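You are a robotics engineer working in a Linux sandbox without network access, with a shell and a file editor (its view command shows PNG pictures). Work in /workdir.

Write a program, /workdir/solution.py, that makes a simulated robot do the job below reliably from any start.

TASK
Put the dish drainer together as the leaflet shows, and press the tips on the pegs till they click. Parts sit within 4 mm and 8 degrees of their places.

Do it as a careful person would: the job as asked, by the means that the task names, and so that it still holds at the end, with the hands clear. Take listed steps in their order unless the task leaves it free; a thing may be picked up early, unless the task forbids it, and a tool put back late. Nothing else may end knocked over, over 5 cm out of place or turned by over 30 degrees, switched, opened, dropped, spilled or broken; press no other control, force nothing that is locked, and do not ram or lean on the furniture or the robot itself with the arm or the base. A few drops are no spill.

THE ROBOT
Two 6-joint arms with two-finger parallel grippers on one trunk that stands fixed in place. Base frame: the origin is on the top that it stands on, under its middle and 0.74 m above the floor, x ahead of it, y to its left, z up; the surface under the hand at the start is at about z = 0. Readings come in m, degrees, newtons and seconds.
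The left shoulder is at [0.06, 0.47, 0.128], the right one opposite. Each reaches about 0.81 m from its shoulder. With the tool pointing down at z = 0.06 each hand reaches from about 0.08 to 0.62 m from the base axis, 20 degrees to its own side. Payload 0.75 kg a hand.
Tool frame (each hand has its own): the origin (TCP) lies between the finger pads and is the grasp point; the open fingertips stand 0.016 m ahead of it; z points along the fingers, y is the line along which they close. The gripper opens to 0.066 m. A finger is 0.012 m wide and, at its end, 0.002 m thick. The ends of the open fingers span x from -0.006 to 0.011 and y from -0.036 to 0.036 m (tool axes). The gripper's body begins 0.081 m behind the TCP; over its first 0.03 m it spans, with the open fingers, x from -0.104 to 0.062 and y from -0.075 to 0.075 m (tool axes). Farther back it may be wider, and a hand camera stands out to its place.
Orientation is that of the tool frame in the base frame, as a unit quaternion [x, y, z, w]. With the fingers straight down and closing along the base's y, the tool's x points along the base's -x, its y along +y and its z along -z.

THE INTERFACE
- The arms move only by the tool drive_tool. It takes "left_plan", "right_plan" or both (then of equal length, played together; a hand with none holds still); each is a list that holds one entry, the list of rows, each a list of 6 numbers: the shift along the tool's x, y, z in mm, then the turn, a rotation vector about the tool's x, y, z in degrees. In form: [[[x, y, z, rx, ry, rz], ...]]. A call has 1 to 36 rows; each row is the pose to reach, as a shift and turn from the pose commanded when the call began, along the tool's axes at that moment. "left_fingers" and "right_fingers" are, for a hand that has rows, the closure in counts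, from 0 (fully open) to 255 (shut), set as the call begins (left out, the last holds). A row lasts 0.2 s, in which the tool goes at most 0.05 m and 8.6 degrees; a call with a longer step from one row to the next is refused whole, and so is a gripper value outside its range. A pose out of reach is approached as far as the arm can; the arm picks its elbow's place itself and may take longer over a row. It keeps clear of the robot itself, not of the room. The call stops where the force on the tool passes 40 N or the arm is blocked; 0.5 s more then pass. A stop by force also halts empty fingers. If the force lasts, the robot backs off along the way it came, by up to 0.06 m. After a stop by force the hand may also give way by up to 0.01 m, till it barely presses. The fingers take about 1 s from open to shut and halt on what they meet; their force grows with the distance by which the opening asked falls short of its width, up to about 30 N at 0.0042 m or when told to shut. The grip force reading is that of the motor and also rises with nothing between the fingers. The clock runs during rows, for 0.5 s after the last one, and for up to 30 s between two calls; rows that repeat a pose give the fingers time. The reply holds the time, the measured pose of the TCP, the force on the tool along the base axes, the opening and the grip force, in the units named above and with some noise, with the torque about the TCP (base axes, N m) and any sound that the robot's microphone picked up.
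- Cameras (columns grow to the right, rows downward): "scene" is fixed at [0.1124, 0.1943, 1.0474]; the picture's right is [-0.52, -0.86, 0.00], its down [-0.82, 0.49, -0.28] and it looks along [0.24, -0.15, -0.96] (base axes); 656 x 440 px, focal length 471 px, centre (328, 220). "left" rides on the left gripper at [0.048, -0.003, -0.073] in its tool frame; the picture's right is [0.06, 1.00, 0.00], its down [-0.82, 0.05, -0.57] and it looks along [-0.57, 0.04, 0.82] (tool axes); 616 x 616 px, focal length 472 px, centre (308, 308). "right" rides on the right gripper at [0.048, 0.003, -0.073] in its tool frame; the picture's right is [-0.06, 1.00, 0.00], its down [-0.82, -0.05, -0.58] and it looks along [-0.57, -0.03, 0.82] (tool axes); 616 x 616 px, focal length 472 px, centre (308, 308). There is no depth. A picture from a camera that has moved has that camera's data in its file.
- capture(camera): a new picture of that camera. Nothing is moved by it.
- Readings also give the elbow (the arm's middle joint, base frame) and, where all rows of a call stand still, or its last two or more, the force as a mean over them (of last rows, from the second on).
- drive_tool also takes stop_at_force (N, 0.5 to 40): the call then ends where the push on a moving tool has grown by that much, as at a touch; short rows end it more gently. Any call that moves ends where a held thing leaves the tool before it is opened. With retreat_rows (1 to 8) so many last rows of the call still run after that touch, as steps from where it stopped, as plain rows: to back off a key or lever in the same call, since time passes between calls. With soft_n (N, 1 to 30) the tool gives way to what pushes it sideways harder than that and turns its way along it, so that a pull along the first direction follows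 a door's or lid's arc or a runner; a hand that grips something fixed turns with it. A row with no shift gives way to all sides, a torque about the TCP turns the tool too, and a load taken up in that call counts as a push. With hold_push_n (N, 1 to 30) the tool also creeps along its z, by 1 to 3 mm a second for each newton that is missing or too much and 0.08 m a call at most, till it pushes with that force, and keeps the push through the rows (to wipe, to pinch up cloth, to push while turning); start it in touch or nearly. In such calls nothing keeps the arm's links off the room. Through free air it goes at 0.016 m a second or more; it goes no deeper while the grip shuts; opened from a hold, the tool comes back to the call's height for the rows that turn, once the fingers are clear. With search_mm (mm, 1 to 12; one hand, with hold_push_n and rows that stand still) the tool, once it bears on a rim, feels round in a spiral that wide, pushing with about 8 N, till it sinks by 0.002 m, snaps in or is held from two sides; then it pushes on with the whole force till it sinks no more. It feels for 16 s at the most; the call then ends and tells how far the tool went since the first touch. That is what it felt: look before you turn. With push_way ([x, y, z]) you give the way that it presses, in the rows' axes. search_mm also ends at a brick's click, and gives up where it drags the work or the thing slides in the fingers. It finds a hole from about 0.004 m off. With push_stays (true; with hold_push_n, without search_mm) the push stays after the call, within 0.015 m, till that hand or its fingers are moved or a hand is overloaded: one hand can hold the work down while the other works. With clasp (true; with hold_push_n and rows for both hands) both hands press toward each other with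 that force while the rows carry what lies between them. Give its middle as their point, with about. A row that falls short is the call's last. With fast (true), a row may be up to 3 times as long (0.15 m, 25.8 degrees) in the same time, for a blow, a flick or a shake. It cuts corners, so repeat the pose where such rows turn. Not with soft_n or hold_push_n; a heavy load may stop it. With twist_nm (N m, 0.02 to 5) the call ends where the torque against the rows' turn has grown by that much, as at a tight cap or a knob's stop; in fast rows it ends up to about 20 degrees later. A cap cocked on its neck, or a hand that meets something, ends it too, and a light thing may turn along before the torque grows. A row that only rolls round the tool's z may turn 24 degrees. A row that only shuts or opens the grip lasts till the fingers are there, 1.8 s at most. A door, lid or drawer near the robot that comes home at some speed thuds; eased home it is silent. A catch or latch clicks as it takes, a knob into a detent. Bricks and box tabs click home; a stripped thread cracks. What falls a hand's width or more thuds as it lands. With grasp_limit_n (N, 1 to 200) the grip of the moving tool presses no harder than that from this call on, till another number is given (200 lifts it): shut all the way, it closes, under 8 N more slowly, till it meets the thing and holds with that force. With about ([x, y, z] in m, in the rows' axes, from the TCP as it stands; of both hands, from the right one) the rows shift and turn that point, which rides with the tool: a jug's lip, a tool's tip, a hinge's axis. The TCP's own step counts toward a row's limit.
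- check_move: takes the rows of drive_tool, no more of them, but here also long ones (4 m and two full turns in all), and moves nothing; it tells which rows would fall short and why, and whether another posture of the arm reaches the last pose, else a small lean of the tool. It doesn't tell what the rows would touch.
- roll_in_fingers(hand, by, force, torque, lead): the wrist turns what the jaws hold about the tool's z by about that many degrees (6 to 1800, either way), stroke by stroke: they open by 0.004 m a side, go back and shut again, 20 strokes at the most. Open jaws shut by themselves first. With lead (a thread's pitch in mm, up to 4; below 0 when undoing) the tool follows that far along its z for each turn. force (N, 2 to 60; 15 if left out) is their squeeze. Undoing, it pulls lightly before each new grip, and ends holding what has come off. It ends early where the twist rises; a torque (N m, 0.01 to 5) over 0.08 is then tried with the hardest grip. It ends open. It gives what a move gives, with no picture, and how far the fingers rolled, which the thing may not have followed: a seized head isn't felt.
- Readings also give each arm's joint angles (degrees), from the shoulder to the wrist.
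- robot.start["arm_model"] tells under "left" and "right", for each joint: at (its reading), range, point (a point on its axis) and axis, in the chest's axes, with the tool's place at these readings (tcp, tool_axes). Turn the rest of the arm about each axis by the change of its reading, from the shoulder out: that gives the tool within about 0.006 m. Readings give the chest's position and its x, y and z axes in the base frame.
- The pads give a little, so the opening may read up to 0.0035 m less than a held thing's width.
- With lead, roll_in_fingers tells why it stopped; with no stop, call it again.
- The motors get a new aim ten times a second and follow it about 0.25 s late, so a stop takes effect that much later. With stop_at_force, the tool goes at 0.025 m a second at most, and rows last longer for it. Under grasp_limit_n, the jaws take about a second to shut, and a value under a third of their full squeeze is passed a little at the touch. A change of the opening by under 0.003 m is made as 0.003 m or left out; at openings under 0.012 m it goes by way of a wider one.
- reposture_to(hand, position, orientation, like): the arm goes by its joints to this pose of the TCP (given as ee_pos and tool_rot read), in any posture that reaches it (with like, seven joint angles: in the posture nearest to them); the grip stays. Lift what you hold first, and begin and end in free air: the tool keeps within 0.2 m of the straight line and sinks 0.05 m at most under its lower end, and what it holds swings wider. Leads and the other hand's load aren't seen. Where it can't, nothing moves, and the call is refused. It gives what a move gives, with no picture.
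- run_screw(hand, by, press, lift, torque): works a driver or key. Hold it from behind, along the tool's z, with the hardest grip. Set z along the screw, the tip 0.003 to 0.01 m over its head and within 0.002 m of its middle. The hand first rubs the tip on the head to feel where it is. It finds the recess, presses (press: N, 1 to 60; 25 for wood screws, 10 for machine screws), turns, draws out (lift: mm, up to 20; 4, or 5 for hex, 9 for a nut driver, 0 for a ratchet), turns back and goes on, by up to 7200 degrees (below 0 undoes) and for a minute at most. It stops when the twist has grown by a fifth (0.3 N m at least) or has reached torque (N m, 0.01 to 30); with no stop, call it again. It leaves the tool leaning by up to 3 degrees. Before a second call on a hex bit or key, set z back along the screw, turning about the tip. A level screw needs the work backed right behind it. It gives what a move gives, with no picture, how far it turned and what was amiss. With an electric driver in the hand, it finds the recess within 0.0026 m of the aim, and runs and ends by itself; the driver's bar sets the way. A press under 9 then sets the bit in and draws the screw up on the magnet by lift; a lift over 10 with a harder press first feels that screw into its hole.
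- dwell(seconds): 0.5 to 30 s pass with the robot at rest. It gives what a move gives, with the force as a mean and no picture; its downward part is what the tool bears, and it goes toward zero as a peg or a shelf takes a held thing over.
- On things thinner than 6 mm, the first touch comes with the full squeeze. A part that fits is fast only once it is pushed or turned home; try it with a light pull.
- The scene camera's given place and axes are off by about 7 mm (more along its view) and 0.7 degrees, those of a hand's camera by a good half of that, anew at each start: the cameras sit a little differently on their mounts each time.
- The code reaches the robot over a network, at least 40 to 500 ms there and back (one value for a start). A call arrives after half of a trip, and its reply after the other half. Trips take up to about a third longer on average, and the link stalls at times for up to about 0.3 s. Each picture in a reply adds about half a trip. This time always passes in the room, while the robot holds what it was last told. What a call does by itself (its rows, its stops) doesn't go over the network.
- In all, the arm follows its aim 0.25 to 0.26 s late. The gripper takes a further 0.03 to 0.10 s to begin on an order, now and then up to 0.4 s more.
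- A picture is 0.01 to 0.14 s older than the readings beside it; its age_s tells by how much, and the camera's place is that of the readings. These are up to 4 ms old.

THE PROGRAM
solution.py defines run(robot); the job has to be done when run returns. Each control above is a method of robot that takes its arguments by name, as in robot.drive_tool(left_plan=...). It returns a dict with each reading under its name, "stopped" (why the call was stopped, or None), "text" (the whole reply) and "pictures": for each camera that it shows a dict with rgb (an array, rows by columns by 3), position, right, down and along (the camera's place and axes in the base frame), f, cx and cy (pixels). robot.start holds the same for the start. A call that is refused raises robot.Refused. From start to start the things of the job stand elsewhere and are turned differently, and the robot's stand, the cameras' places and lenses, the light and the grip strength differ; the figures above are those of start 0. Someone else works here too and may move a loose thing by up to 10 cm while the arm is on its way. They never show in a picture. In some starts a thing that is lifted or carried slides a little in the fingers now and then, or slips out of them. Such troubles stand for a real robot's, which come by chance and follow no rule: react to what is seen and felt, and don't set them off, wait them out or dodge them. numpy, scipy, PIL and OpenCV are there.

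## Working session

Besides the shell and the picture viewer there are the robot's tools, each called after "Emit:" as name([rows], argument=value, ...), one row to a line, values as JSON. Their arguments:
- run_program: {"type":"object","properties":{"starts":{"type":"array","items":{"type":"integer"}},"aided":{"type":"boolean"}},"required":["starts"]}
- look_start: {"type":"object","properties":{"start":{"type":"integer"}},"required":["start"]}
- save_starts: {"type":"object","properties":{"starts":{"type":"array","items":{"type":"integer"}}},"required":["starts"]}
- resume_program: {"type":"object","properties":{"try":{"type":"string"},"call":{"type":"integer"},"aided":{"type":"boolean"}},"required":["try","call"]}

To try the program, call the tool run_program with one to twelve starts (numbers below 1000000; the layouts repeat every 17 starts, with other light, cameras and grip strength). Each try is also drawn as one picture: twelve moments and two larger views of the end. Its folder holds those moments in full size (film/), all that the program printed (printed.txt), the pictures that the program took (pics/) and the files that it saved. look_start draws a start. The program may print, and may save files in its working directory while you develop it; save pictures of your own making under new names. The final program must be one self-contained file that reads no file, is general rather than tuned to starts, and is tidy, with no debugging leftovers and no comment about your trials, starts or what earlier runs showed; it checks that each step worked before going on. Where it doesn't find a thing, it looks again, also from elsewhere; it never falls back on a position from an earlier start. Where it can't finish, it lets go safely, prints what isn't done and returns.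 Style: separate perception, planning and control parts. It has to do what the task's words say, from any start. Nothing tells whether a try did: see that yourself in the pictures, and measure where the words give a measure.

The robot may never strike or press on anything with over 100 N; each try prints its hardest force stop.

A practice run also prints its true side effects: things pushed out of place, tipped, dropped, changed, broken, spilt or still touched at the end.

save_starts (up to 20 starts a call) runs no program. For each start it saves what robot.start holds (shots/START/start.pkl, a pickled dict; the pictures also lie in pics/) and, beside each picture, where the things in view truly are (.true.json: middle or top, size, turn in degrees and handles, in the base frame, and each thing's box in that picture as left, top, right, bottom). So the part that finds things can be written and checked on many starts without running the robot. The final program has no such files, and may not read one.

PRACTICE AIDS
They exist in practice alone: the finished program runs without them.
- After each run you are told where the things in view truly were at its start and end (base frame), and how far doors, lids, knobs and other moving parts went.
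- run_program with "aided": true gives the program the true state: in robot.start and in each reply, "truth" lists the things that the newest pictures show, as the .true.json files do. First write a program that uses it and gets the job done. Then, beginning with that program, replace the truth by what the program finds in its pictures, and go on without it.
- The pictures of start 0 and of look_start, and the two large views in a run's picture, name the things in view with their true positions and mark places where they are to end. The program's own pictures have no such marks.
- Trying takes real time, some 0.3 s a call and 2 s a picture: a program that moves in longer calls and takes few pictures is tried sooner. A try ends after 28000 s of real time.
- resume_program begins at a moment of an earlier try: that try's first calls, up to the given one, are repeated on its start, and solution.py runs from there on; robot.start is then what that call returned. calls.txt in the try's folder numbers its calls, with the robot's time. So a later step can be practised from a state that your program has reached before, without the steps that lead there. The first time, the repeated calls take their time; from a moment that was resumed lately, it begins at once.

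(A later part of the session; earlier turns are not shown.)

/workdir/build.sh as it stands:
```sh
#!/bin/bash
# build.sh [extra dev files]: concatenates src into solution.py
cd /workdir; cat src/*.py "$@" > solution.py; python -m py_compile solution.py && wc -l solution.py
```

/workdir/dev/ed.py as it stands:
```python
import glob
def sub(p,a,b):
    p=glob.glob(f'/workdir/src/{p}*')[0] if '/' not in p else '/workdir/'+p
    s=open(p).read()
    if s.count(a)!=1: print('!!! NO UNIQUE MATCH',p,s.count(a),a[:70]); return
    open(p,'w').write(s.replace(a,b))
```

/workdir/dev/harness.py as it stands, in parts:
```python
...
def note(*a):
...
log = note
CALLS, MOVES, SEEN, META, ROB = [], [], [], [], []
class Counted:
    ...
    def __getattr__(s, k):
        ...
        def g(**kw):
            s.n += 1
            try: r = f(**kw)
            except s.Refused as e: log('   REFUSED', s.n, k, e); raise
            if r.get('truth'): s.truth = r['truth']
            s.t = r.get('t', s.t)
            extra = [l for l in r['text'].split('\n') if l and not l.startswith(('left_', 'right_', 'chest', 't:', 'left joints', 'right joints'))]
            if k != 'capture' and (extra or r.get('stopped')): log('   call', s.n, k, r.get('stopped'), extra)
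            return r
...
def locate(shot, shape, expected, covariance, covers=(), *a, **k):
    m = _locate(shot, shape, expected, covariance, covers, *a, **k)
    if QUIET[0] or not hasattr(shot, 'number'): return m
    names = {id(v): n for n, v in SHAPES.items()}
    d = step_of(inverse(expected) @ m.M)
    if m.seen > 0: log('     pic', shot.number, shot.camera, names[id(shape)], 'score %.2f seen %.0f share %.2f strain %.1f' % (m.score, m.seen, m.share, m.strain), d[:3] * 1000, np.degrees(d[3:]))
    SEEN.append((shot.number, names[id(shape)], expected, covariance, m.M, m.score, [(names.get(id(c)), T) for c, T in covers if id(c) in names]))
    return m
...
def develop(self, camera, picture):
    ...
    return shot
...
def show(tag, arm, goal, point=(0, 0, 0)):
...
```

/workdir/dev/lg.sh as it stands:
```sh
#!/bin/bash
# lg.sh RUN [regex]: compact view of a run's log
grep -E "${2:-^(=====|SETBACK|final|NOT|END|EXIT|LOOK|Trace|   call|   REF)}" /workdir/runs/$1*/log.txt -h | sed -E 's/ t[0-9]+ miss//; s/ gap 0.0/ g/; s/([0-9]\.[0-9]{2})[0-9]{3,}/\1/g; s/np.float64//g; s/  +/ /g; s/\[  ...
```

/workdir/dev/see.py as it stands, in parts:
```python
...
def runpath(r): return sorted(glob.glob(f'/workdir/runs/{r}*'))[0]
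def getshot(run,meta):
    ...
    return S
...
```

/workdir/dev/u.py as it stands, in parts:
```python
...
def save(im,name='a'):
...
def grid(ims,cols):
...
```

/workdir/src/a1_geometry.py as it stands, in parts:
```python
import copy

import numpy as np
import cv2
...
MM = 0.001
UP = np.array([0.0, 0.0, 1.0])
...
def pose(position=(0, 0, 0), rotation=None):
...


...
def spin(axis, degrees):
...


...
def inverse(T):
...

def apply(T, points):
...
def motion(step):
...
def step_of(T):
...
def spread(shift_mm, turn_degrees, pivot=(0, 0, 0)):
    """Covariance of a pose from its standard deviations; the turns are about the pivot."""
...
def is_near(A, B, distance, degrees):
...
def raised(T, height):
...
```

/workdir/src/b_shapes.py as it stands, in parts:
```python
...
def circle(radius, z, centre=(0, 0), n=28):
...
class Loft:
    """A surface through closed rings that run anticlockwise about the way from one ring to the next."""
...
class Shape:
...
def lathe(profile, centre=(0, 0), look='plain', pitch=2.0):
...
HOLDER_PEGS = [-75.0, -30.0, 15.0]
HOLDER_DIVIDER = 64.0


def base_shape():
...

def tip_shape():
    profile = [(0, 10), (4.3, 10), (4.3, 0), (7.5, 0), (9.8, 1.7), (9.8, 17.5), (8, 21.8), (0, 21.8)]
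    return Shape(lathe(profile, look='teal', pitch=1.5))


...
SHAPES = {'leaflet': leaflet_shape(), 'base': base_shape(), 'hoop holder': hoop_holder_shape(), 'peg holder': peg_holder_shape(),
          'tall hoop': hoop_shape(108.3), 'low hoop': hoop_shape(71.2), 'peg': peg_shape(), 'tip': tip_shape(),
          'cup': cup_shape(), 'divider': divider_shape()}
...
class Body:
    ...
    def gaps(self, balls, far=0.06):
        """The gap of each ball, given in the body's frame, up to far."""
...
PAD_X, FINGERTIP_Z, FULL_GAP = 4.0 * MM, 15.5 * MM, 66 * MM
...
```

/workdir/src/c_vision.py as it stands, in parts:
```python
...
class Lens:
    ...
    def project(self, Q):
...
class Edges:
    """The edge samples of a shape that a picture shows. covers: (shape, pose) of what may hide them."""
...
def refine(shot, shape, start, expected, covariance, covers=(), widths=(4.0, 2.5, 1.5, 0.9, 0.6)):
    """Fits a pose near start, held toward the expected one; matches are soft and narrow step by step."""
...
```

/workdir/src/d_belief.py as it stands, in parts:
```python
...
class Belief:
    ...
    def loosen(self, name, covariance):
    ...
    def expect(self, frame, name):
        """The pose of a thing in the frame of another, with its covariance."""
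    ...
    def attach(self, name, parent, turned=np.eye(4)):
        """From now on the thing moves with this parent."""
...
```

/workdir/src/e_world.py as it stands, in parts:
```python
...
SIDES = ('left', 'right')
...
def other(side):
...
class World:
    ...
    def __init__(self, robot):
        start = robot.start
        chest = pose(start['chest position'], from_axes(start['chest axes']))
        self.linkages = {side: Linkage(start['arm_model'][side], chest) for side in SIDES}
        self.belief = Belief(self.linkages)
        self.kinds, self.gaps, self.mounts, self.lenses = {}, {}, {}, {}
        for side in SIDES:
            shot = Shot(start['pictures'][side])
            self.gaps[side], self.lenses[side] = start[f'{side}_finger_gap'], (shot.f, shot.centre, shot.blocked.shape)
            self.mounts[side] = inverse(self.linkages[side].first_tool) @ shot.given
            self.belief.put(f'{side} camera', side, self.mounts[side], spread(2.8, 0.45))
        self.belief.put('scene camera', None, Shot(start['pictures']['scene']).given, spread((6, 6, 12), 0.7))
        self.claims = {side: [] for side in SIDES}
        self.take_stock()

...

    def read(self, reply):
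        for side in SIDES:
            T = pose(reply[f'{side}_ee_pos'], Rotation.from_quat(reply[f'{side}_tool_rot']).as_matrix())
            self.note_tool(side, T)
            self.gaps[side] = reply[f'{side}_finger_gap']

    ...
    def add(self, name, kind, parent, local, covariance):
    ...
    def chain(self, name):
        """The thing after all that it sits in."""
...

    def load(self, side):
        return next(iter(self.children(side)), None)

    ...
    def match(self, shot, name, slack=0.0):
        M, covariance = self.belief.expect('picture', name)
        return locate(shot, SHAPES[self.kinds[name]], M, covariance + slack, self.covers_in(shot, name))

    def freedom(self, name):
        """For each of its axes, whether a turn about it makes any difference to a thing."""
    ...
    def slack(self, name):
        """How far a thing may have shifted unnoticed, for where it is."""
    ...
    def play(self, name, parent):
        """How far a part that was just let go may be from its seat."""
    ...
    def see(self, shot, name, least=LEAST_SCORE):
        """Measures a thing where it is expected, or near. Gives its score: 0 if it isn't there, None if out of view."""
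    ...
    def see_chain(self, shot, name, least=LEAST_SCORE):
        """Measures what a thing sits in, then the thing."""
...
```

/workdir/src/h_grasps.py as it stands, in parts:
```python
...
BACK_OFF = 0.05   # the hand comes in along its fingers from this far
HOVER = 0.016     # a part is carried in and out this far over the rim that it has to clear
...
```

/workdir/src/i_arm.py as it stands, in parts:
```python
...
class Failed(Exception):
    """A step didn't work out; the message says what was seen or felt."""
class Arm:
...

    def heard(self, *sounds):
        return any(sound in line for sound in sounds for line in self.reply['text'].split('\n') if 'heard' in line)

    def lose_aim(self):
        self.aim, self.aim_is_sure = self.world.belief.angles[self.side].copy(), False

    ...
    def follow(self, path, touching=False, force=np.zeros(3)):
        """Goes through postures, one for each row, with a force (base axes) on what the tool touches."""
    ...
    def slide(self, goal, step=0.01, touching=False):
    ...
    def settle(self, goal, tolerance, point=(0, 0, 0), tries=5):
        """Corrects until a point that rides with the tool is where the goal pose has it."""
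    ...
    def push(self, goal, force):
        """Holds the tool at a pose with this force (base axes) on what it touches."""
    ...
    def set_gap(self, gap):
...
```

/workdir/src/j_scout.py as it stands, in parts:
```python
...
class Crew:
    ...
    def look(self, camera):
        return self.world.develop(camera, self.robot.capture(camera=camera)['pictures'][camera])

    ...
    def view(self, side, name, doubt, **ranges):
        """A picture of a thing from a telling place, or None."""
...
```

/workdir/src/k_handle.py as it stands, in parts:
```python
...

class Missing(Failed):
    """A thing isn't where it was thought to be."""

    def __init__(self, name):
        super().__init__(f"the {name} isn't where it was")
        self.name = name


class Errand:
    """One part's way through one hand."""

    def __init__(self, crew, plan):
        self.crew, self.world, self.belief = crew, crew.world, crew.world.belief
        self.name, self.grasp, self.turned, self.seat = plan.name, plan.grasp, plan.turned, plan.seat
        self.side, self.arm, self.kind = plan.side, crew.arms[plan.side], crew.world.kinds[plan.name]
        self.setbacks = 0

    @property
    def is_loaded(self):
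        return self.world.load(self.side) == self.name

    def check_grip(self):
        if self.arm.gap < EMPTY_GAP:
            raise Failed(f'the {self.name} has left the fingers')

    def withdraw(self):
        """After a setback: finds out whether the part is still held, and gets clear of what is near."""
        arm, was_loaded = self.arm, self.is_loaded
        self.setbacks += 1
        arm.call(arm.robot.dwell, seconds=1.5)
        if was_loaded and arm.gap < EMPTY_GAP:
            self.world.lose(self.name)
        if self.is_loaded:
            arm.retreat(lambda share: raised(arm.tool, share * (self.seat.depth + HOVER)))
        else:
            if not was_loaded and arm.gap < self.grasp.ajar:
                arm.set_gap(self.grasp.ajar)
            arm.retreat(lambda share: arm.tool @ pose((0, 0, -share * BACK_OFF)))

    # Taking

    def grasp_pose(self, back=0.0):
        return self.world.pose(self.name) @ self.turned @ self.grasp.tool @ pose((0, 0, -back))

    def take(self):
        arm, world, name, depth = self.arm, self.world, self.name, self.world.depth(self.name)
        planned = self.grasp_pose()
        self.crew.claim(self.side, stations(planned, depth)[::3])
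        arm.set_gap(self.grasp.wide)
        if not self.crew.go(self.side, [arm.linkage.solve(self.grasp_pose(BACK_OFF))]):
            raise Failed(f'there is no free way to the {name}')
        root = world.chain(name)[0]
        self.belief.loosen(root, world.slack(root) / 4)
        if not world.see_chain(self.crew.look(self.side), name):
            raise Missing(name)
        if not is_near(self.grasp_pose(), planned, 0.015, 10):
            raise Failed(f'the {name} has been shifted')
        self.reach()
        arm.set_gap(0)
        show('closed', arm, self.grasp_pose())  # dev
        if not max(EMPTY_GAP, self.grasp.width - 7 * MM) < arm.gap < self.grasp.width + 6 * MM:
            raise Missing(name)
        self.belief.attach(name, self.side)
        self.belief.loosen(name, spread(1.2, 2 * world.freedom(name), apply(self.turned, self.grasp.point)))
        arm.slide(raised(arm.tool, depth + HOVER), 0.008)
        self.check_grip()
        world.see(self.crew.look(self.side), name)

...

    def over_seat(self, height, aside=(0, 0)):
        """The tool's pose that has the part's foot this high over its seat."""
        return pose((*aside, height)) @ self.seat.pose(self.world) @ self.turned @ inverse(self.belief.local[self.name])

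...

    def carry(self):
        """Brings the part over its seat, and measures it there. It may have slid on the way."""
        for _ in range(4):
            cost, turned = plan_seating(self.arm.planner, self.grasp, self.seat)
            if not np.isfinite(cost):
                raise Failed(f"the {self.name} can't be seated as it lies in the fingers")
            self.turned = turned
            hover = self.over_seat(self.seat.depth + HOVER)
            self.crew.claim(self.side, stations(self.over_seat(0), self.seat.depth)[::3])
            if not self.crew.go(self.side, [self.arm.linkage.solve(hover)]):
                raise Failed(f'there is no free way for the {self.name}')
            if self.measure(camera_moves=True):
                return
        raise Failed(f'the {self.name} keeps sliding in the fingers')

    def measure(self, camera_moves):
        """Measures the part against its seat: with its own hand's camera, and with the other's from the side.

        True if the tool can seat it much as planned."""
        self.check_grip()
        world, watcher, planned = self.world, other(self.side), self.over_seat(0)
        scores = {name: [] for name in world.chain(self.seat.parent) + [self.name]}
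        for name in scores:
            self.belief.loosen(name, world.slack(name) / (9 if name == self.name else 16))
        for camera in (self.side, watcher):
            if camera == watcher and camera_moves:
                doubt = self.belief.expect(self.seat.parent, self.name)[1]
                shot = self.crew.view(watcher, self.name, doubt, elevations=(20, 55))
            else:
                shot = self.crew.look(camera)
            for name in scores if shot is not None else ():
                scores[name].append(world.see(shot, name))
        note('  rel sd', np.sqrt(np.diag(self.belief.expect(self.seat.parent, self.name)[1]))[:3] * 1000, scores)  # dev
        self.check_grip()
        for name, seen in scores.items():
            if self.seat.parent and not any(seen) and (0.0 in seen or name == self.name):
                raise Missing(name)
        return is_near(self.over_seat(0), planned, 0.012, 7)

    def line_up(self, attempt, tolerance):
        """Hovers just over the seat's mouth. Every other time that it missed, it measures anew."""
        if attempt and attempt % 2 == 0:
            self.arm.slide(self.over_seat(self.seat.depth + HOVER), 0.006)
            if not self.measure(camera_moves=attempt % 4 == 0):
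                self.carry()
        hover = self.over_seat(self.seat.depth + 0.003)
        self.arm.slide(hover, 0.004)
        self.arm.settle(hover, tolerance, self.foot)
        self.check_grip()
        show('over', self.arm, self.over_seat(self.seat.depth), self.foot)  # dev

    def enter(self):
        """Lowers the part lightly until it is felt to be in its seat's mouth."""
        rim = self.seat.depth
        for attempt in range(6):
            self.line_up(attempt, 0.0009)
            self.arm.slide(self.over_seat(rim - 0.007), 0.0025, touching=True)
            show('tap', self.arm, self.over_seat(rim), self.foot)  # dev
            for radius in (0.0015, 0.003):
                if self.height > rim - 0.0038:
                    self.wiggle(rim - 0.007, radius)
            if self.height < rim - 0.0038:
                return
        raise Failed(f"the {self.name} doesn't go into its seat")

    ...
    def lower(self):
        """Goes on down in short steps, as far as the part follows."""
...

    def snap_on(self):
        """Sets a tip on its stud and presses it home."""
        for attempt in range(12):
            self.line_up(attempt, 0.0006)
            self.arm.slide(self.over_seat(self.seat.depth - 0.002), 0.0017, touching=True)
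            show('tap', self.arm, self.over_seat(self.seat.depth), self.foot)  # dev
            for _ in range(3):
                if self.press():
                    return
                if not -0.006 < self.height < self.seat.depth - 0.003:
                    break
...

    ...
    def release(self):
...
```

View /workdir/v/a.png

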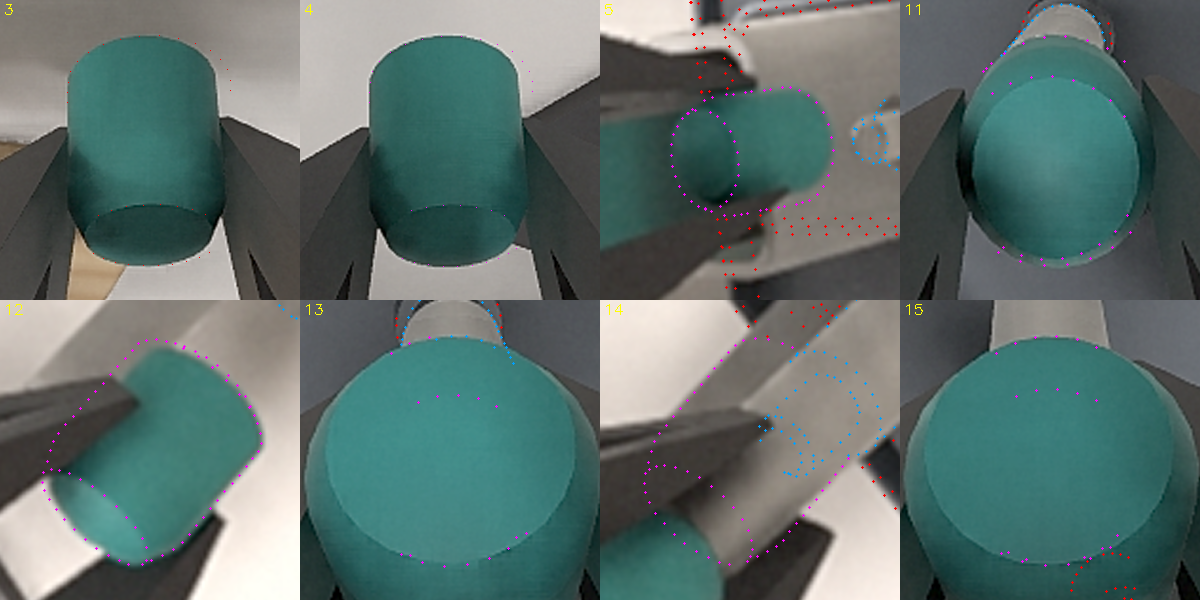

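```bash
cd /workdir/dev; cat > n1.py <<'EOF'
from see import *
def fit(run,n,kind='tip'):
    run=runpath(run); META,SEEN=pickle.load(open(run+'/seen.pkl','rb')); M={m[0]:m for m in META}
    S=getshot(run,M[n]); s=[s for s in SEEN if s[0]==n and s[1]==kind][-1]
    best=None
    rng=np.random.default_rng(0); res=[]
    for k in range(25):
        st=s[4]@motion(rng.normal(0,1,6)*[.0015,.0015,.003,.05,.05,0]*(k>0))
        m=refine(S,SHAPES[kind],st,s[4],spread(6,(12,12,.02)),())
        res.append((m.score,m))
    res.sort(key=lambda r:-r[0]); m=res[0][1]; d=step_of(inverse(s[4])@m.M)
    print(n,'was %.2f'%s[5],[round(r[0],2) for r in res[::5]],(d[:3]*1000).round(1),np.degrees(d[3:]).round(1),'dist',(m.M[:3,3]*1000).round(1),'gap',M[n][8][S.camera][1])
    uv=S.project(apply(m.M,SHAPES[kind].vertices)); mid=(uv.min(0)+uv.max(0))/2; h=(uv.max(0)-uv.min(0)).max()*.65; W=400; k=W/(2*h)
    im=cv2.resize((255*(S.rgb/255.)**.7).astype('u1'),None,fx=k,fy=k,interpolation=cv2.INTER_CUBIC)
    im[cv2.resize(S.blocked,None,fx=k,fy=k,interpolation=0)>0,2]//=2
    for MM_,c in ((s[4],(255,0,0)),(m.M,(255,255,0))):
        e=Edges(S,SHAPES[kind],MM_,(),1200)
        for u,v in (S.project(apply(MM_,e.points))+.5)*k-.5: cv2.circle(im,(int(round(u)),int(round(v))),1,c,-1)
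    return cv2.warpAffine(im,np.array([[1,0,W/2-mid[0]*k],[0,1,W/2-mid[1]*k]]).round(),(W,W))
save(grid([fit('015',3),fit('015',4),fit('015',10),fit('015',11),fit('014',30),fit('014',31)],3))
EOF
python n1.py
```

```text
3 was 0.53 [0.54, 0.54, 0.53, 0.52, 0.27] [ 0.3  0.1 -0.2] [0.3 0.2 0. ] dist [  2.5 -22.5 109.1] gap 0.017
4 was 0.51 [0.53, 0.52, 0.51, 0.49, 0.27] [ 2.7  0.4 -0.8] [ 2.8 -6.6  0.1] dist [  2.3 -22.1 112.1] gap 0.017
10 was 0.49 [0.54, 0.53, 0.53, 0.53, 0.38] [ 0.1  0.1 -2.3] [-0.2  0.7 -0. ] dist [  2.8 -13.8 119.9] gap 0.017
11 was 0.43 [0.46, 0.43, 0.43, 0.3, 0.23] [ 0.1 -0.5  0.3] [-1.4 -0.3  0. ] dist [  2.3 -12.8 115.7] gap 0.017
30 was 0.52 [0.53, 0.53, 0.51, 0.51, 0.43] [ 0.1  0.  -0.1] [-0.2  0.1 -0. ] dist [  0.6 -23.8 107.4] gap 0.017
31 was 0.74 [0.74, 0.74, 0.74, 0.74, 0.68] [-0.  0.  0.] [ 0.1  0.  -0. ] dist [  1.5 -23.8 107.3] gap 0.0186
```

View /workdir/v/a.png

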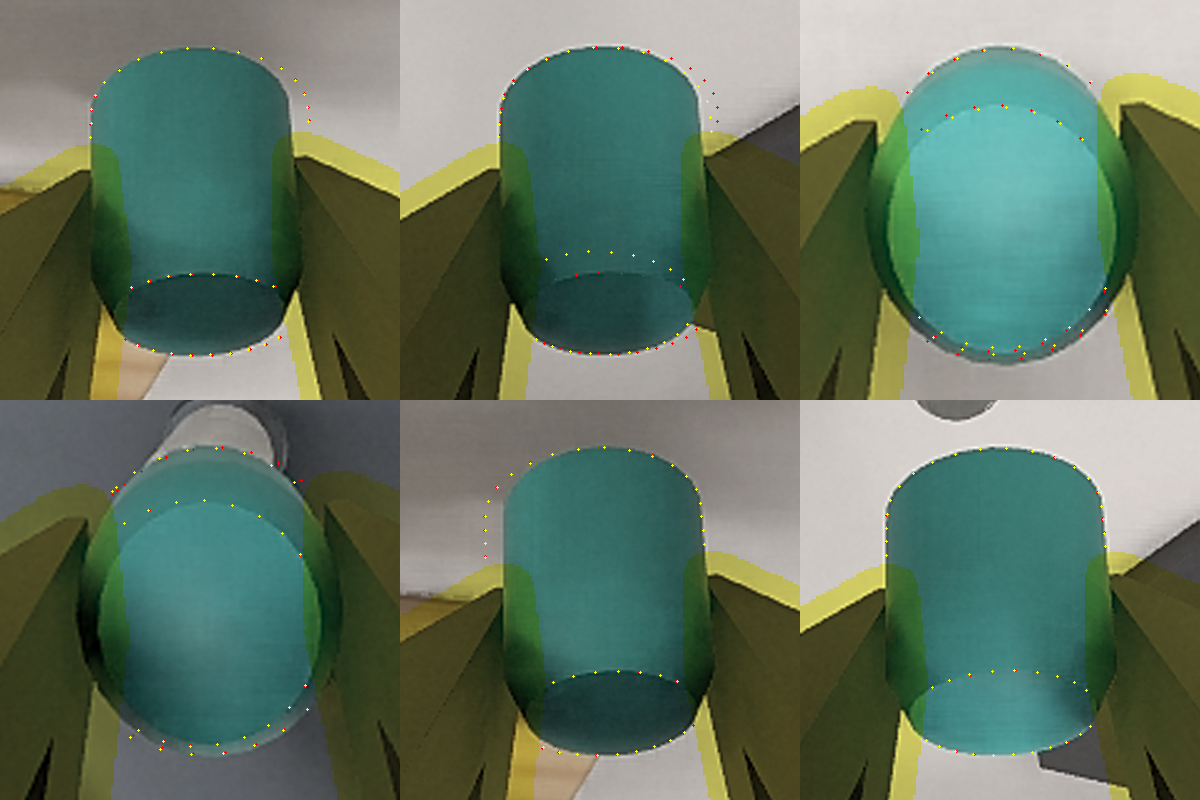

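```bash
cd /workdir/dev; cat > n2.py <<'EOF'
from see import *
prof=[(0, 10), (4.3, 10), (4.3, 0), (7.5, 0), (9.8, 1.7), (9.8, 17.5), (8, 21.8), (0, 21.8)]
def sh(sx,sy,sz=1): return Shape(Loft([circle(r,z)*[sx,sy,sz] for r,z in prof],'teal',1.5))
def load(run,n):
    run=runpath(run); META,SEEN=pickle.load(open(run+'/seen.pkl','rb')); M={m[0]:m for m in META}
    S=getshot(run,M[n]); s=[s for s in SEEN if s[0]==n and s[1]=='tip'][-1]; T=s[4]
    y=T[:3,:3].T@[1,0,0]; return S,T@spin('z',np.degrees(np.arctan2(-y[0],y[1])))
D=[load('015',3),load('015',4),load('015',10),load('015',11),load('014',30),load('014',39)]
for sx in (1,1.03,1.06,1.1):
  for sy in (.86,.89,.92,.95):
    s=sh(sx,sy); ms=[]
    for S,T in D: ms.append(locate(S,s,T,spread(1.5,(3,3,.02))))
    print(sx,sy,np.round([m.score for m in ms],2),round(np.mean([m.score for m in ms]),3), np.round([m.M[2,3]*1000 for m in ms],1))
EOF
python n2.py
```

```text
1 0.86 [0.62 0.59 0.51 0.43 0.58 0.61] 0.557 [108.3 108.5 117.8 115.1 106.7 109. ]
1 0.89 [0.73 0.7  0.64 0.5  0.73 0.73] 0.671 [108.6 108.8 116.7 115.6 106.8 109.3]
1 0.92 [0.74 0.73 0.68 0.49 0.77 0.74] 0.691 [109.3 109.4 117.5 116.2 107.6 109.8]
1 0.95 [0.64 0.63 0.6  0.46 0.64 0.65] 0.603 [109.5 109.7 118.4 116.7 107.7 110.2]
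1.03 0.86 [0.6  0.57 0.48 0.41 0.57 0.58] 0.533 [109.  109.1 117.7 114.5 107.4 109.6]
1.03 0.89 [0.69 0.66 0.57 0.46 0.69 0.71] 0.63 [109.1 109.3 118.5 116.7 107.4 109.8]
1.03 0.92 [0.76 0.76 0.64 0.51 0.79 0.76] 0.702 [109.8 110.  119.2 118.  108.1 110.4]
1.03 0.95 [0.66 0.66 0.65 0.44 0.66 0.68] 0.625 [110.3 110.5 119.9 117.  108.5 110.9]
1.06 0.86 [0.56 0.51 0.4  0.4  0.55 0.55] 0.494 [109.5 110.2 119.3 116.  108.  110.2]
1.06 0.89 [0.65 0.62 0.49 0.45 0.64 0.68] 0.591 [109.7 109.9 120.  116.5 108.1 110.4]
1.06 0.92 [0.76 0.74 0.6  0.45 0.79 0.76] 0.683 [110.4 110.5 121.  117.  108.6 110.9]
1.06 0.95 [0.69 0.67 0.68 0.46 0.7  0.7 ] 0.649 [111.  111.2 121.8 117.1 109.4 111.5]
1.1 0.86 [0.51 0.48 0.36 0.32 0.52 0.55] 0.458 [110.8 111.1 119.6 116.7 108.9 110.1]
1.1 0.89 [0.63 0.59 0.42 0.36 0.59 0.63] 0.536 [110.6 110.8 119.5 117.7 109.  111. ]
1.1 0.92 [0.74 0.72 0.48 0.39 0.76 0.75] 0.64 [111.1 111.2 120.8 118.6 109.3 111.6]
1.1 0.95 [0.73 0.72 0.56 0.41 0.75 0.73] 0.649 [111.7 111.9 124.1 119.3 110.1 112.2]
```

```bash
cd /workdir/dev; python - <<'EOF'
from ed import sub
sub('a1','import copy\n','import copy\nfrom functools import lru_cache\n')
sub('b_','''def tip_shape():
    profile = [(0, 10), (4.3, 10), (4.3, 0), (7.5, 0), (9.8, 1.7), (9.8, 17.5), (8, 21.8), (0, 21.8)]
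    return Shape(lathe(profile, look='teal', pitch=1.5))
''','''@lru_cache
def tip_shape(width=TIP_WIDTH):
    """The rubber tip; a grip squashes it along its y to a lesser width."""
    profile = [(0, 10), (4.3, 10), (4.3, 0), (7.5, 0), (9.8, 1.7), (9.8, 17.5), (8, TIP_HEIGHT), (0, TIP_HEIGHT)]
    return Shape(Loft([circle(radius, z) * [1, width / TIP_WIDTH, 1] for radius, z in profile], 'teal', 1.5))
''')
sub('b_','''HOLDER_DIVIDER = 64.0
''','''HOLDER_DIVIDER = 64.0
TIP_WIDTH, TIP_HEIGHT = 19.6, 21.8
''')
sub('e_','''    def load(self, side):''','''    def shape(self, name):
        kind, parent = self.kinds[name], self.belief.parent[name]
        if kind == 'tip' and parent in SIDES:
            return tip_shape(float(np.clip(round(self.gaps[parent] / MM + 0.8, 1), 16, TIP_WIDTH)))
        return SHAPES[kind]

    def load(self, side):''')
sub('e_','''locate(shot, SHAPES[self.kinds[name]], M, covariance + slack''','''locate(shot, self.shape(name), M, covariance + slack''')
sub('e_','''        self.claims = {side: [] for side in SIDES}
''','''        self.claims, self.clicks = {side: [] for side in SIDES}, 0
''')
sub('e_','''    def read(self, reply):
''','''    def listen(self, reply):
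        self.clicks += any('heard' in line and ('snap' in line or 'click' in line) for line in reply['text'].split('\\n'))

    def read(self, reply):
        self.listen(reply)
''')
sub('j_','''        return self.world.develop(camera, self.robot.capture(camera=camera)['pictures'][camera])''','''        reply = self.robot.capture(camera=camera)
        self.world.listen(reply)
        return self.world.develop(camera, reply['pictures'][camera])''')
sub('i_','''    def heard(self, *sounds):
        return any(sound in line for sound in sounds for line in self.reply['text'].split('\\n') if 'heard' in line)

''','')
sub('dev/harness.py','''names[id(shape)], 'score''','''names.get(id(shape), 'tip'), 'score''')
sub('dev/harness.py','''names[id(shape)], expected''','''names.get(id(shape), 'tip'), expected''')
sub('dev/harness.py','''            if k != 'capture' and (extra''','''            if k == 'capture' and 'heard' in r['text']: log('   call', s.n, k, extra)
            if k != 'capture' and (extra''')
sub('k_','''        self.setbacks = 0
''','''        self.setbacks, self.prodded = 0, None
''')
sub('k_','''        self.belief.attach(name, self.side)
        self.belief.loosen(name, spread(1.2, 2 * world.freedom(name), apply(self.turned, self.grasp.point)))''','''        self.belief.attach(name, self.side, self.turned)
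        self.belief.loosen(name, spread(1.2, 2 * world.freedom(name), self.grasp.point))''')
s=open('/workdir/src/k_handle.py').read()
a=s.index('    def over_seat('); b=s.index('    def carry(')
s=s[:a]+'''    @property
    def in_hand(self):
        """The part's pose in the tool: as it is held, or as it stands under the fingertips that press it."""
        return self.belief.local[self.name] if self.prodded is None else self.prodded

    @property
    def foot(self):
        return self.in_hand[:3, 3]

    def over_seat(self, height, aside=(0, 0)):
        """The tool's pose that has the part's foot this high over its seat."""
        return pose((*aside, height)) @ self.seat.pose(self.world) @ self.turned @ inverse(self.in_hand)

    @property
    def height(self):
        return self.arm.miss(self.over_seat(0), self.foot)[2]

    def put(self):
        self.carry()
        if self.seat.parent is None:
            self.lower()
            self.release()
        elif self.kind == 'tip':
            self.snap_on()
        else:
            self.enter()
            self.lower()
            self.release()

'''+s[b:]
a=s.index('    def measure('); b=s.index('    def enter(')
s=s[:a]+'''    def measure(self, camera_moves):
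        """Measures the part against its seat: with its own hand's camera, and with the other's from the side.

        True if the tool can seat it much as planned."""
        self.check_grip()
        world, watcher, planned = self.world, other(self.side), self.over_seat(0)
        scores = {name: [] for name in world.chain(self.seat.parent) + [self.name]}
        for name in scores:
            self.belief.loosen(name, world.slack(name) / (9 if name == self.name else 16))
        for count, camera in enumerate((self.side, watcher) * 2):
            doubt = self.belief.expect(self.seat.parent, self.name)[1]
            if count > 1 and np.diag(doubt)[:3].max() < (0.8 * MM) ** 2:
                break
            if camera == watcher and (camera_moves or count > 1):
                shot = self.crew.view(watcher, self.name, doubt, elevations=(20, 55))
            else:
                shot = self.crew.look(camera)
            for name in scores if shot is not None else ():
                scores[name].append(world.see(shot, name))
        note('  rel sd', np.sqrt(np.diag(self.belief.expect(self.seat.parent, self.name)[1]))[:3] * 1000, scores)  # dev
        self.check_grip()
        for name, seen in scores.items():
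            if self.seat.parent and not any(seen) and (0.0 in seen or name == self.name):
                raise Missing(name)
        return is_near(self.over_seat(0), planned, 0.012, 7)

    def line_up(self, attempt, tolerance):
        """Hovers just over the seat's mouth. Every other time that it missed, it measures anew."""
        if attempt % 2 == 0 and (attempt or self.kind == 'tip'):
            self.arm.slide(self.over_seat(self.seat.depth + 0.008), 0.006)
            if not self.measure(camera_moves=attempt == 4):
                self.arm.slide(raised(self.arm.tool, HOVER))
                self.carry()
        hover = self.over_seat(self.seat.depth + 0.003)
        self.arm.slide(hover, 0.004)
        self.arm.settle(hover, tolerance, self.foot)
        self.check_grip()
        show('over', self.arm, self.over_seat(self.seat.depth), self.foot)  # dev
        if np.linalg.norm(self.arm.miss(hover, self.foot)) > 0.006:
            raise Failed(f"the {self.name} can't be brought over its seat")

'''+s[b:]
a=s.index('    def snap_on(')
s=s[:a]+'''    def release(self, play=0.0):
        arm, seat, name = self.arm, self.seat, self.name
        self.check_grip()
        arm.set_gap(self.grasp.ajar)
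        show('open', arm, self.over_seat(0), self.foot)  # dev
        self.world.add(name, self.kind, seat.parent, seat.local @ self.turned, self.world.play(name, seat.parent) + play)
        arm.slide(arm.tool @ pose((0, 0, -BACK_OFF)))

    # Pressing a tip home

    def snap_on(self):
        """Sets a tip on its stud and presses it: in the grip, and if that isn't enough, from above."""
        clicks = self.world.clicks
        self.start_on_stud()
        held = self.in_hand
        self.release(0.0 if self.world.clicks > clicks else spread((0.5, 0.5, 4), 0))
        for _ in range(3):
            if self.world.clicks == clicks:
                self.press_from_above(held)
        if self.world.clicks == clicks:
            raise Failed(f"the {self.name} doesn't click")

    def start_on_stud(self):
        rim = self.seat.depth
        for attempt in range(12):
            self.line_up(attempt, 0.0006)
            self.arm.slide(self.over_seat(rim - 0.002), 0.0017, touching=True)
            show('tap', self.arm, self.over_seat(rim), self.foot)  # dev
            if self.press(GRIP_PUSH) or self.arm.gap < self.grasp.width - 4.5 * MM:
                return
            if -0.012 < self.height < rim - 0.002:
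                self.measure(camera_moves=False)
                show('seen', self.arm, self.over_seat(0), self.foot)  # dev
                if self.height < rim - 0.002 and np.linalg.norm(self.arm.miss(self.over_seat(0), self.foot)[:2]) < 0.004:
                    return
            self.arm.slide(raised(self.arm.tool, rim + 0.003 - self.height), 0.004, touching=True)
        raise Failed(f"the {self.name} doesn't go onto its peg")

    def press_from_above(self, held):
        """Presses on the tip's top with the shut fingertips, the tool leaning as it did to hold it."""
        world, arm = self.world, self.arm
        for name in world.chain(self.name)[1:]:
            self.belief.loosen(name, world.slack(name) / 4)
        if not any([world.see_chain(self.crew.look(side), self.name) for side in SIDES]):
            raise Missing(self.name)
        up, high = held[:3, 2], self.belief.local[self.name][2, 3] - self.seat.local[2, 3]
        touch = np.array([PAD_X - 4.5 * MM * np.clip(up[0] / 0.15, -1, 1), 0, FINGERTIP_Z])
        self.prodded = pose(touch - TIP_HEIGHT * MM * up, held[:3, :3])
        arm.set_gap(0)
        arm.slide(self.over_seat(high + 0.012))
        arm.settle(self.over_seat(high + 0.006), 0.001, self.foot)
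        arm.slide(self.over_seat(high - 0.001), 0.002, touching=True)
        show('prod %.1f' % (high * 1000), arm, self.over_seat(0), self.foot)  # dev
        self.press(FULL_PUSH)
        self.belief.loosen(self.name, spread((0, 0, 3), 0))
        arm.slide(raised(arm.tool, 0.008), 0.004, touching=True)
        arm.slide(arm.tool @ pose((0, 0, -0.025)))
        arm.set_gap(self.grasp.wide)

    def press(self, most):
        """Pushes straight down, harder and harder while the tip goes on. True at the click."""
        arm, drift, clicks = self.arm, np.zeros(2), self.world.clicks
        for force in range(4, most + 1, 4):
            arm.push(self.over_seat(self.height, -drift), -force * UP)
            show('press %d' % force, arm, self.over_seat(0), self.foot)  # dev
            miss = arm.miss(self.over_seat(0), self.foot)
            on_rim = force >= 12 and miss[2] > self.seat.depth - 0.002
            astray = miss[2] < -0.007 or np.linalg.norm(miss[:2]) > 0.007
            if self.world.clicks > clicks or on_rim or astray or arm.force > 34:
                break
            drift += 0.5 * miss[:2]
        arm.follow([arm.joints], touching=True)
        show('eased', arm, self.over_seat(0), self.foot)  # dev
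        return self.world.clicks > clicks
'''
s=s.replace('''class Missing(Failed):''','''GRIP_PUSH, FULL_PUSH = 20, 40  # newtons on a tip that is held, and on one that is pressed from above


class Missing(Failed):''')
open('/workdir/src/k_handle.py','w').write(s)
EOF
cd ..; echo "GRIP_PUSH = 8" > dev/e6.py; ./build.sh dev/harness.py dev/e6.py
```

```text
2274 solution.py
```

Emit:
resume_program(try="013_start1", call=321)

```text
start 1: the program ran to its end; ended at 818 s after 159 calls; force stops 0; side effects: none; picture: runs/016_start1/film.png
truly, at the start (base frame, m): drainer base middle [0.241, 0.068, 0.017], turned 162.0 degrees; tall plate hoop middle [0.453, 0.335, 0.072], turned -89.0 degrees; tall plate hoop middle [0.455, 0.255, 0.072], turned -89.0 degrees; low plate hoop middle [0.452, 0.375, 0.054], turned -89.0 degrees; low plate hoop middle [0.454, 0.295, 0.054], turned -89.0 degrees; glass peg middle [0.487, -0.121, 0.077], turned -91.0 degrees; glass peg middle [0.486, -0.166, 0.077], turned -91.0 degrees; glass peg middle [0.485, -0.211, 0.077], turned -91.0 degrees; cutlery cup middle [0.261, -0.344, 0.045], turned 122.0 degrees; cup divider middle [0.484, -0.26, 0.074], turned -91.0 degrees; peg tip middle [0.262, -0.472, 0.011], turned 91.0 degrees; peg tip middle [0.41, -0.11, 0.011], turned -75.0 degrees; peg tip middle [0.426, -0.423, 0.011], turned -1.0 degrees; peg holder middle [0.485, -0.196, 0.021], turned -91.0 degrees; drainer leaflet middle [0.648, 0.141, 0.133], turned -84.0 degrees; hoop holder middle [0.453, 0.315, 0.021], turned -89.0 degrees
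truly, at the end (base frame, m): drainer base middle [0.241, 0.068, 0.017], turned 162.0 degrees; tall plate hoop middle [0.36, 0.028, 0.068], turned 161.0 degrees; tall plate hoop middle [0.329, 0.039, 0.068], turned 162.0 degrees; low plate hoop middle [0.297, 0.049, 0.05], turned 162.0 degrees; low plate hoop middle [0.267, 0.059, 0.05], turned 162.0 degrees; glass peg middle [0.197, 0.03, 0.073], turned -63.0 degrees; glass peg middle [0.154, 0.155, 0.073], turned -34.0 degrees; cutlery cup middle [0.13, 0.066, 0.059], turned 162.0 degrees; cup divider middle [0.13, 0.065, 0.074], turned -18.0 degrees; peg tip middle [0.229, 0.125, 0.133], turned -34.0 degrees; peg tip middle [0.154, 0.155, 0.133], turned -5.0 degrees; peg tip middle [0.197, 0.03, 0.133], turned 68.0 degrees; hoop holder middle [0.449, 0.317, 0.021], turned -87.0 degrees; carbon cartridge middle [0.4, -0.745, 0.056], turned -90.0 degrees; peg holder middle [0.483, -0.197, 0.021], turned -92.0 degrees; sediment cartridge middle [0.38, -0.815, 0.056], turned -90.0 degrees
```

```bash
cd /workdir; dev/lg.sh 016 '^(=====|SETBACK|final|NOT|END|EXIT|LOOK|Trace|   call|  over|  tap|  press|  eased|  seen|  prod|  rel)' 150
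```

```text
===== tip 3 right lean 30 cost 3.1
 rel sd [0.35 0.16 0.26] {'base': [None, 0.53], 'peg 3': [0.63, 0.58], 'tip 3': [0.73, 0.53]}
 rel sd [0.36 0.14 0.24] {'base': [None, 0.52], 'peg 3': [0.70, 0.55], 'tip 3': [0.73, 0.68]}
 over c347 [-0.54 0.4 0.74] [-0.1 -0. 0.1] F [3.0, 17.4, 2.3] g19
 tap c348 [-0.66 -0.29 -1.64] [-0.2 0.2 0.1] F [2.2, 15.7, 2.0] g19
 press 4 c349 [-0.38 -1.02 5.35] [-0.2 0. 0.] F [0.8, 9.6, 6.9] g19
 press 8 c350 [-0.64 -1.54 4.08] [-0.5 0.1 0.1] F [-0.5, -1.8, 8.7] g19
 eased c351 [-0.52 -0.97 4.05] [-0.2 0.1 0.1] F [2.3, 16.8, 3.6] g19
 rel sd [0.38 0.14 0.27] {'base': [None, 0.51], 'peg 3': [0.81, 0.67], 'tip 3': [0.71, 0.64]}
 seen c353 [-0.09 -0.44 3.99] [-0.5 0.4 -0.] F [2.3, 16.8, 3.6] g19
 prod 4.0 c361 [0.31 2. 6.73] [0.8 -0. -0.1] F [0.8, 6.7, 6.6] g
 press 4 c362 [0.45 -0.93 6.81] [-0.1 -0. 0.1] F [-0.1, -9.3, 1.5] g
 press 8 c363 [0.24 -1.18 5.33] [-0.3 -0. 0.1] F [-2.2, -10.3, 6.5] g
 press 12 c364 [0.36 -0.38 5.33] [-0.3 -0. 0.1] F [0.9, 2.5, 15.3] g
 press 16 c365 [0.96 -1.02 4.83] [-0.4 -0.2 0.] F [-0.7, -7.9, 14.6] g
 press 20 c366 [2.3 -1.27 4.43] [-0.6 -0.5 -0.1] F [0.4, -2.8, 20.2] g
 press 24 c367 [2.77 -2.61 3.97] [-1. -0.4 -0.4] F [0.6, 0.0, 24.8] g
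 press 28 c368 [1.01 -2.54 2.39] [-1.1 -0.2 -0.3] F [1.0, -0.2, 28.8] g
 call 369 drive_tool None ['heard: snap']
 press 32 c369 [1.14 -2.38 0.09] [-1.3 -0.4 -0.4] F [-1.6, -16.5, 27.7] g
 eased c370 [2.01 -1.71 1.06] [-1. -0.4 -0.4] F [0.2, 2.6, 0.4] g
final tip 3 [0.81, 0.80] 1.4 mm 0.7 deg [0.19 -0.54 -1.36]
===== tip 1 right lean 20 cost 3.1
 rel sd [0.43 0.29 0.54] {'base': [0.63, 0.54, 0.63, 0.51], 'peg 2': [None, 0.57, None, 0.55], 'tip 1': [0.53, 0.73, 0.52, 0.60]}
 rel sd [0.3 0.33 0.49] {'base': [0.65, 0.52], 'peg 2': [0.86, 0.64], 'tip 1': [0.57, 0.67]}
 over c399 [0.44 0. 3.62] [0.1 -0.2 0.1] F [-1.3, -10.2, -1.4] g191
 tap c400 [1.02 -0.59 -2.27] [-0.2 -0.1 -0.4] F [0.1, -2.8, -2.6] g191
 press 4 c401 [-0.1 -1.11 4.54] [-0.5 0.2 -0.4] F [0.1, 4.3, 6.1] g191
 press 8 c402 [0.37 -0.3 2.34] [-0.4 0.1 -0.3] F [1.9, 5.1, 11.4] g191
 eased c403 [0.6 0.07 3.43] [-0.2 0. -0.4] F [1.5, 10.0, 3.8] g191
 rel sd [0.63 0.36 0.56] {'base': [0.68, 0.52], 'peg 2': [0.91, 0.74], 'tip 1': [0.51, 0.64]}
 seen c405 [-0.11 -0.46 2.69] [-0.1 -0.2 -0.3] F [1.5, 10.0, 3.8] g191
 prod 1.7 c417 [0.5 0.34 4.28] [0.2 -0.1 0.] F [1.8, 8.0, 2.7] g
 press 4 c418 [-0.15 -0.86 4.09] [0.1 -0.1 0.] F [-3.3, -12.5, 0.6] g
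 press 8 c419 [-0.18 0.48 3.2] [-0. 0.1 -0.1] F [3.3, 10.4, 15.3] g
 press 12 c420 [-1.69 -1.06 1.12] [-0.2 0.3 -0.] F [-1.9, -7.1, 11.6] g
 press 16 c421 [-1.73 -1.47 0.03] [-0.4 0.3 -0.] F [-3.1, -11.2, 13.4] g
 call 422 drive_tool None ['heard: snap']
 press 20 c422 [-3.04 -0.33 -1.18] [-0.2 0.7 0.2] F [-1.2, 0.9, 22.5] g
 eased c423 [-2.1 -0.05 -0.49] [-0.1 0.5 0.1] F [0.6, 3.3, 1.0] g
final tip 1 [0.82, 0.65] 2.8 mm 0.6 deg [0.16 -0.21 -2.74]
===== tip 2 right lean 0 cost 1.9
 rel sd [0.21 0.21 0.28] {'base': [0.61, 0.53], 'peg 1': [0.78, 0.60], 'tip 2': [0.61, 0.48]}
 rel sd [0.19 0.2 0.26] {'base': [0.58, 0.54], 'peg 1': [0.83, 0.60], 'tip 2': [0.66, 0.49]}
 over c449 [-0.51 -0.1 2.56] [-0.1 0. 0.2] F [-1.3, -2.3, 1.9] g187
 tap c450 [0.01 0.75 -1.27] [0. -0. 0.1] F [3.4, 12.9, 3.3] g187
 press 4 c451 [0.13 0.51 6.84] [-0. -0.1 -0.] F [1.8, 6.4, 5.1] g187
 press 8 c452 [-0.09 0.23 4.87] [-0.2 -0. -0.] F [1.1, 5.1, 11.3] g187
 eased c453 [0.02 0.53 5.37] [-0.2 -0. -0.] F [2.8, 7.0, 3.3] g187
 rel sd [0.23 0.2 0.33] {'base': [0.60, 0.53], 'peg 1': [0.90, 0.60], 'tip 2': [0.68, 0.46]}
 seen c455 [0.11 0. 4.49] [0. -0.1 -0.] F [2.8, 7.0, 3.3] g187
 prod 2.6 c463 [0.11 1.17 5.16] [0.4 -0.1 -0.] F [3.7, 15.0, 6.0] g
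 press 4 c464 [-0.43 -1.85 5.03] [-0.4 0. 0.1] F [-3.0, -12.2, -0.4] g
 press 8 c465 [-0.11 -0.4 4.94] [-0. -0.1 -0.] F [-0.8, -3.0, 8.5] g
 press 12 c466 [-0.39 -0.65 3.79] [-0.3 -0. -0.] F [-3.0, -8.8, 10.8] g
 press 16 c467 [-0.4 -0.86 3.43] [-0.4 0. 0.1] F [-1.1, -2.1, 16.0] g
 press 20 c468 [-0.11 1.25 2.82] [0.1 -0.1 -0.] F [2.7, 8.2, 23.9] g
 press 24 c469 [-0.23 -0.87 0.26] [-0.6 0.1 -0.] F [0.7, 1.2, 22.8] g
 call 470 drive_tool None ['heard: snap']
 press 28 c470 [0.11 1.07 -1.53] [-0.2 -0.1 -0.] F [1.8, 6.0, 30.2] g
 eased c471 [0.11 0.48 -0.97] [-0. -0.1 -0.] F [1.7, 2.0, 1.5] g
final tip 2 [0.44, 0.58] 3.5 mm 0.2 deg [0.08 0.07 -3.45]
END real 263 sim 818 calls 480 pics 41
```

```bash
cd /workdir/dev; python - <<'EOF'
from ed import sub
sub('k_','GRIP_PUSH, FULL_PUSH = 20, 40','GRIP_PUSH, FULL_PUSH = 24, 40')
sub('k_','''    def release(self, play=0.0):
        arm, seat, name = self.arm, self.seat, self.name
        self.check_grip()
        arm.set_gap(self.grasp.ajar)
        show('open', arm, self.over_seat(0), self.foot)  # dev
        self.world.add(name, self.kind, seat.parent, seat.local @ self.turned, self.world.play(name, seat.parent) + play)
        arm.slide(arm.tool @ pose((0, 0, -BACK_OFF)))
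''','''    def release(self):
        self.check_grip()
        self.arm.set_gap(self.grasp.ajar)
        show('open', self.arm, self.over_seat(0), self.foot)  # dev
        self.note_seated()
        self.arm.slide(self.arm.tool @ pose((0, 0, -BACK_OFF)))

    def note_seated(self):
        parent = self.seat.parent
        self.world.add(self.name, self.kind, parent, self.seat.local @ self.turned, self.world.play(self.name, parent))
''')
sub('k_','''        self.release(0.0 if self.world.clicks > clicks else spread((0.5, 0.5, 4), 0))
        for _ in range(3):
            if self.world.clicks == clicks:
                self.press_from_above(held)
        if self.world.clicks == clicks:
            raise Failed(f"the {self.name} doesn't click")
''','''        self.release()
        for _ in range(3):
            if self.world.clicks == clicks:
                self.press_from_above(held)
        if self.world.clicks == clicks:
            raise Failed(f"the {self.name} doesn't click")
        self.note_seated()
''')
sub('k_','''        for name in world.chain(self.name)[1:]:
            self.belief.loosen(name, world.slack(name) / 4)
''','''        self.belief.loosen(self.seat.parent, world.slack(self.seat.parent) / 4)
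        self.belief.loosen(self.name, spread((0.5, 0.5, 4), 0))
''')
sub('k_','''        self.belief.loosen(self.name, spread((0, 0, 3), 0))
''','')
sub('k_','''        up, high = held[:3, 2], self.belief.local[self.name][2, 3] - self.seat.local[2, 3]
''','''        up, high = held[:3, 2], max(self.belief.local[self.name][2, 3] - self.seat.local[2, 3], 0.003)
''')
EOF
cd ..; ./build.sh dev/harness.py
```

```text
2276 solution.py
```

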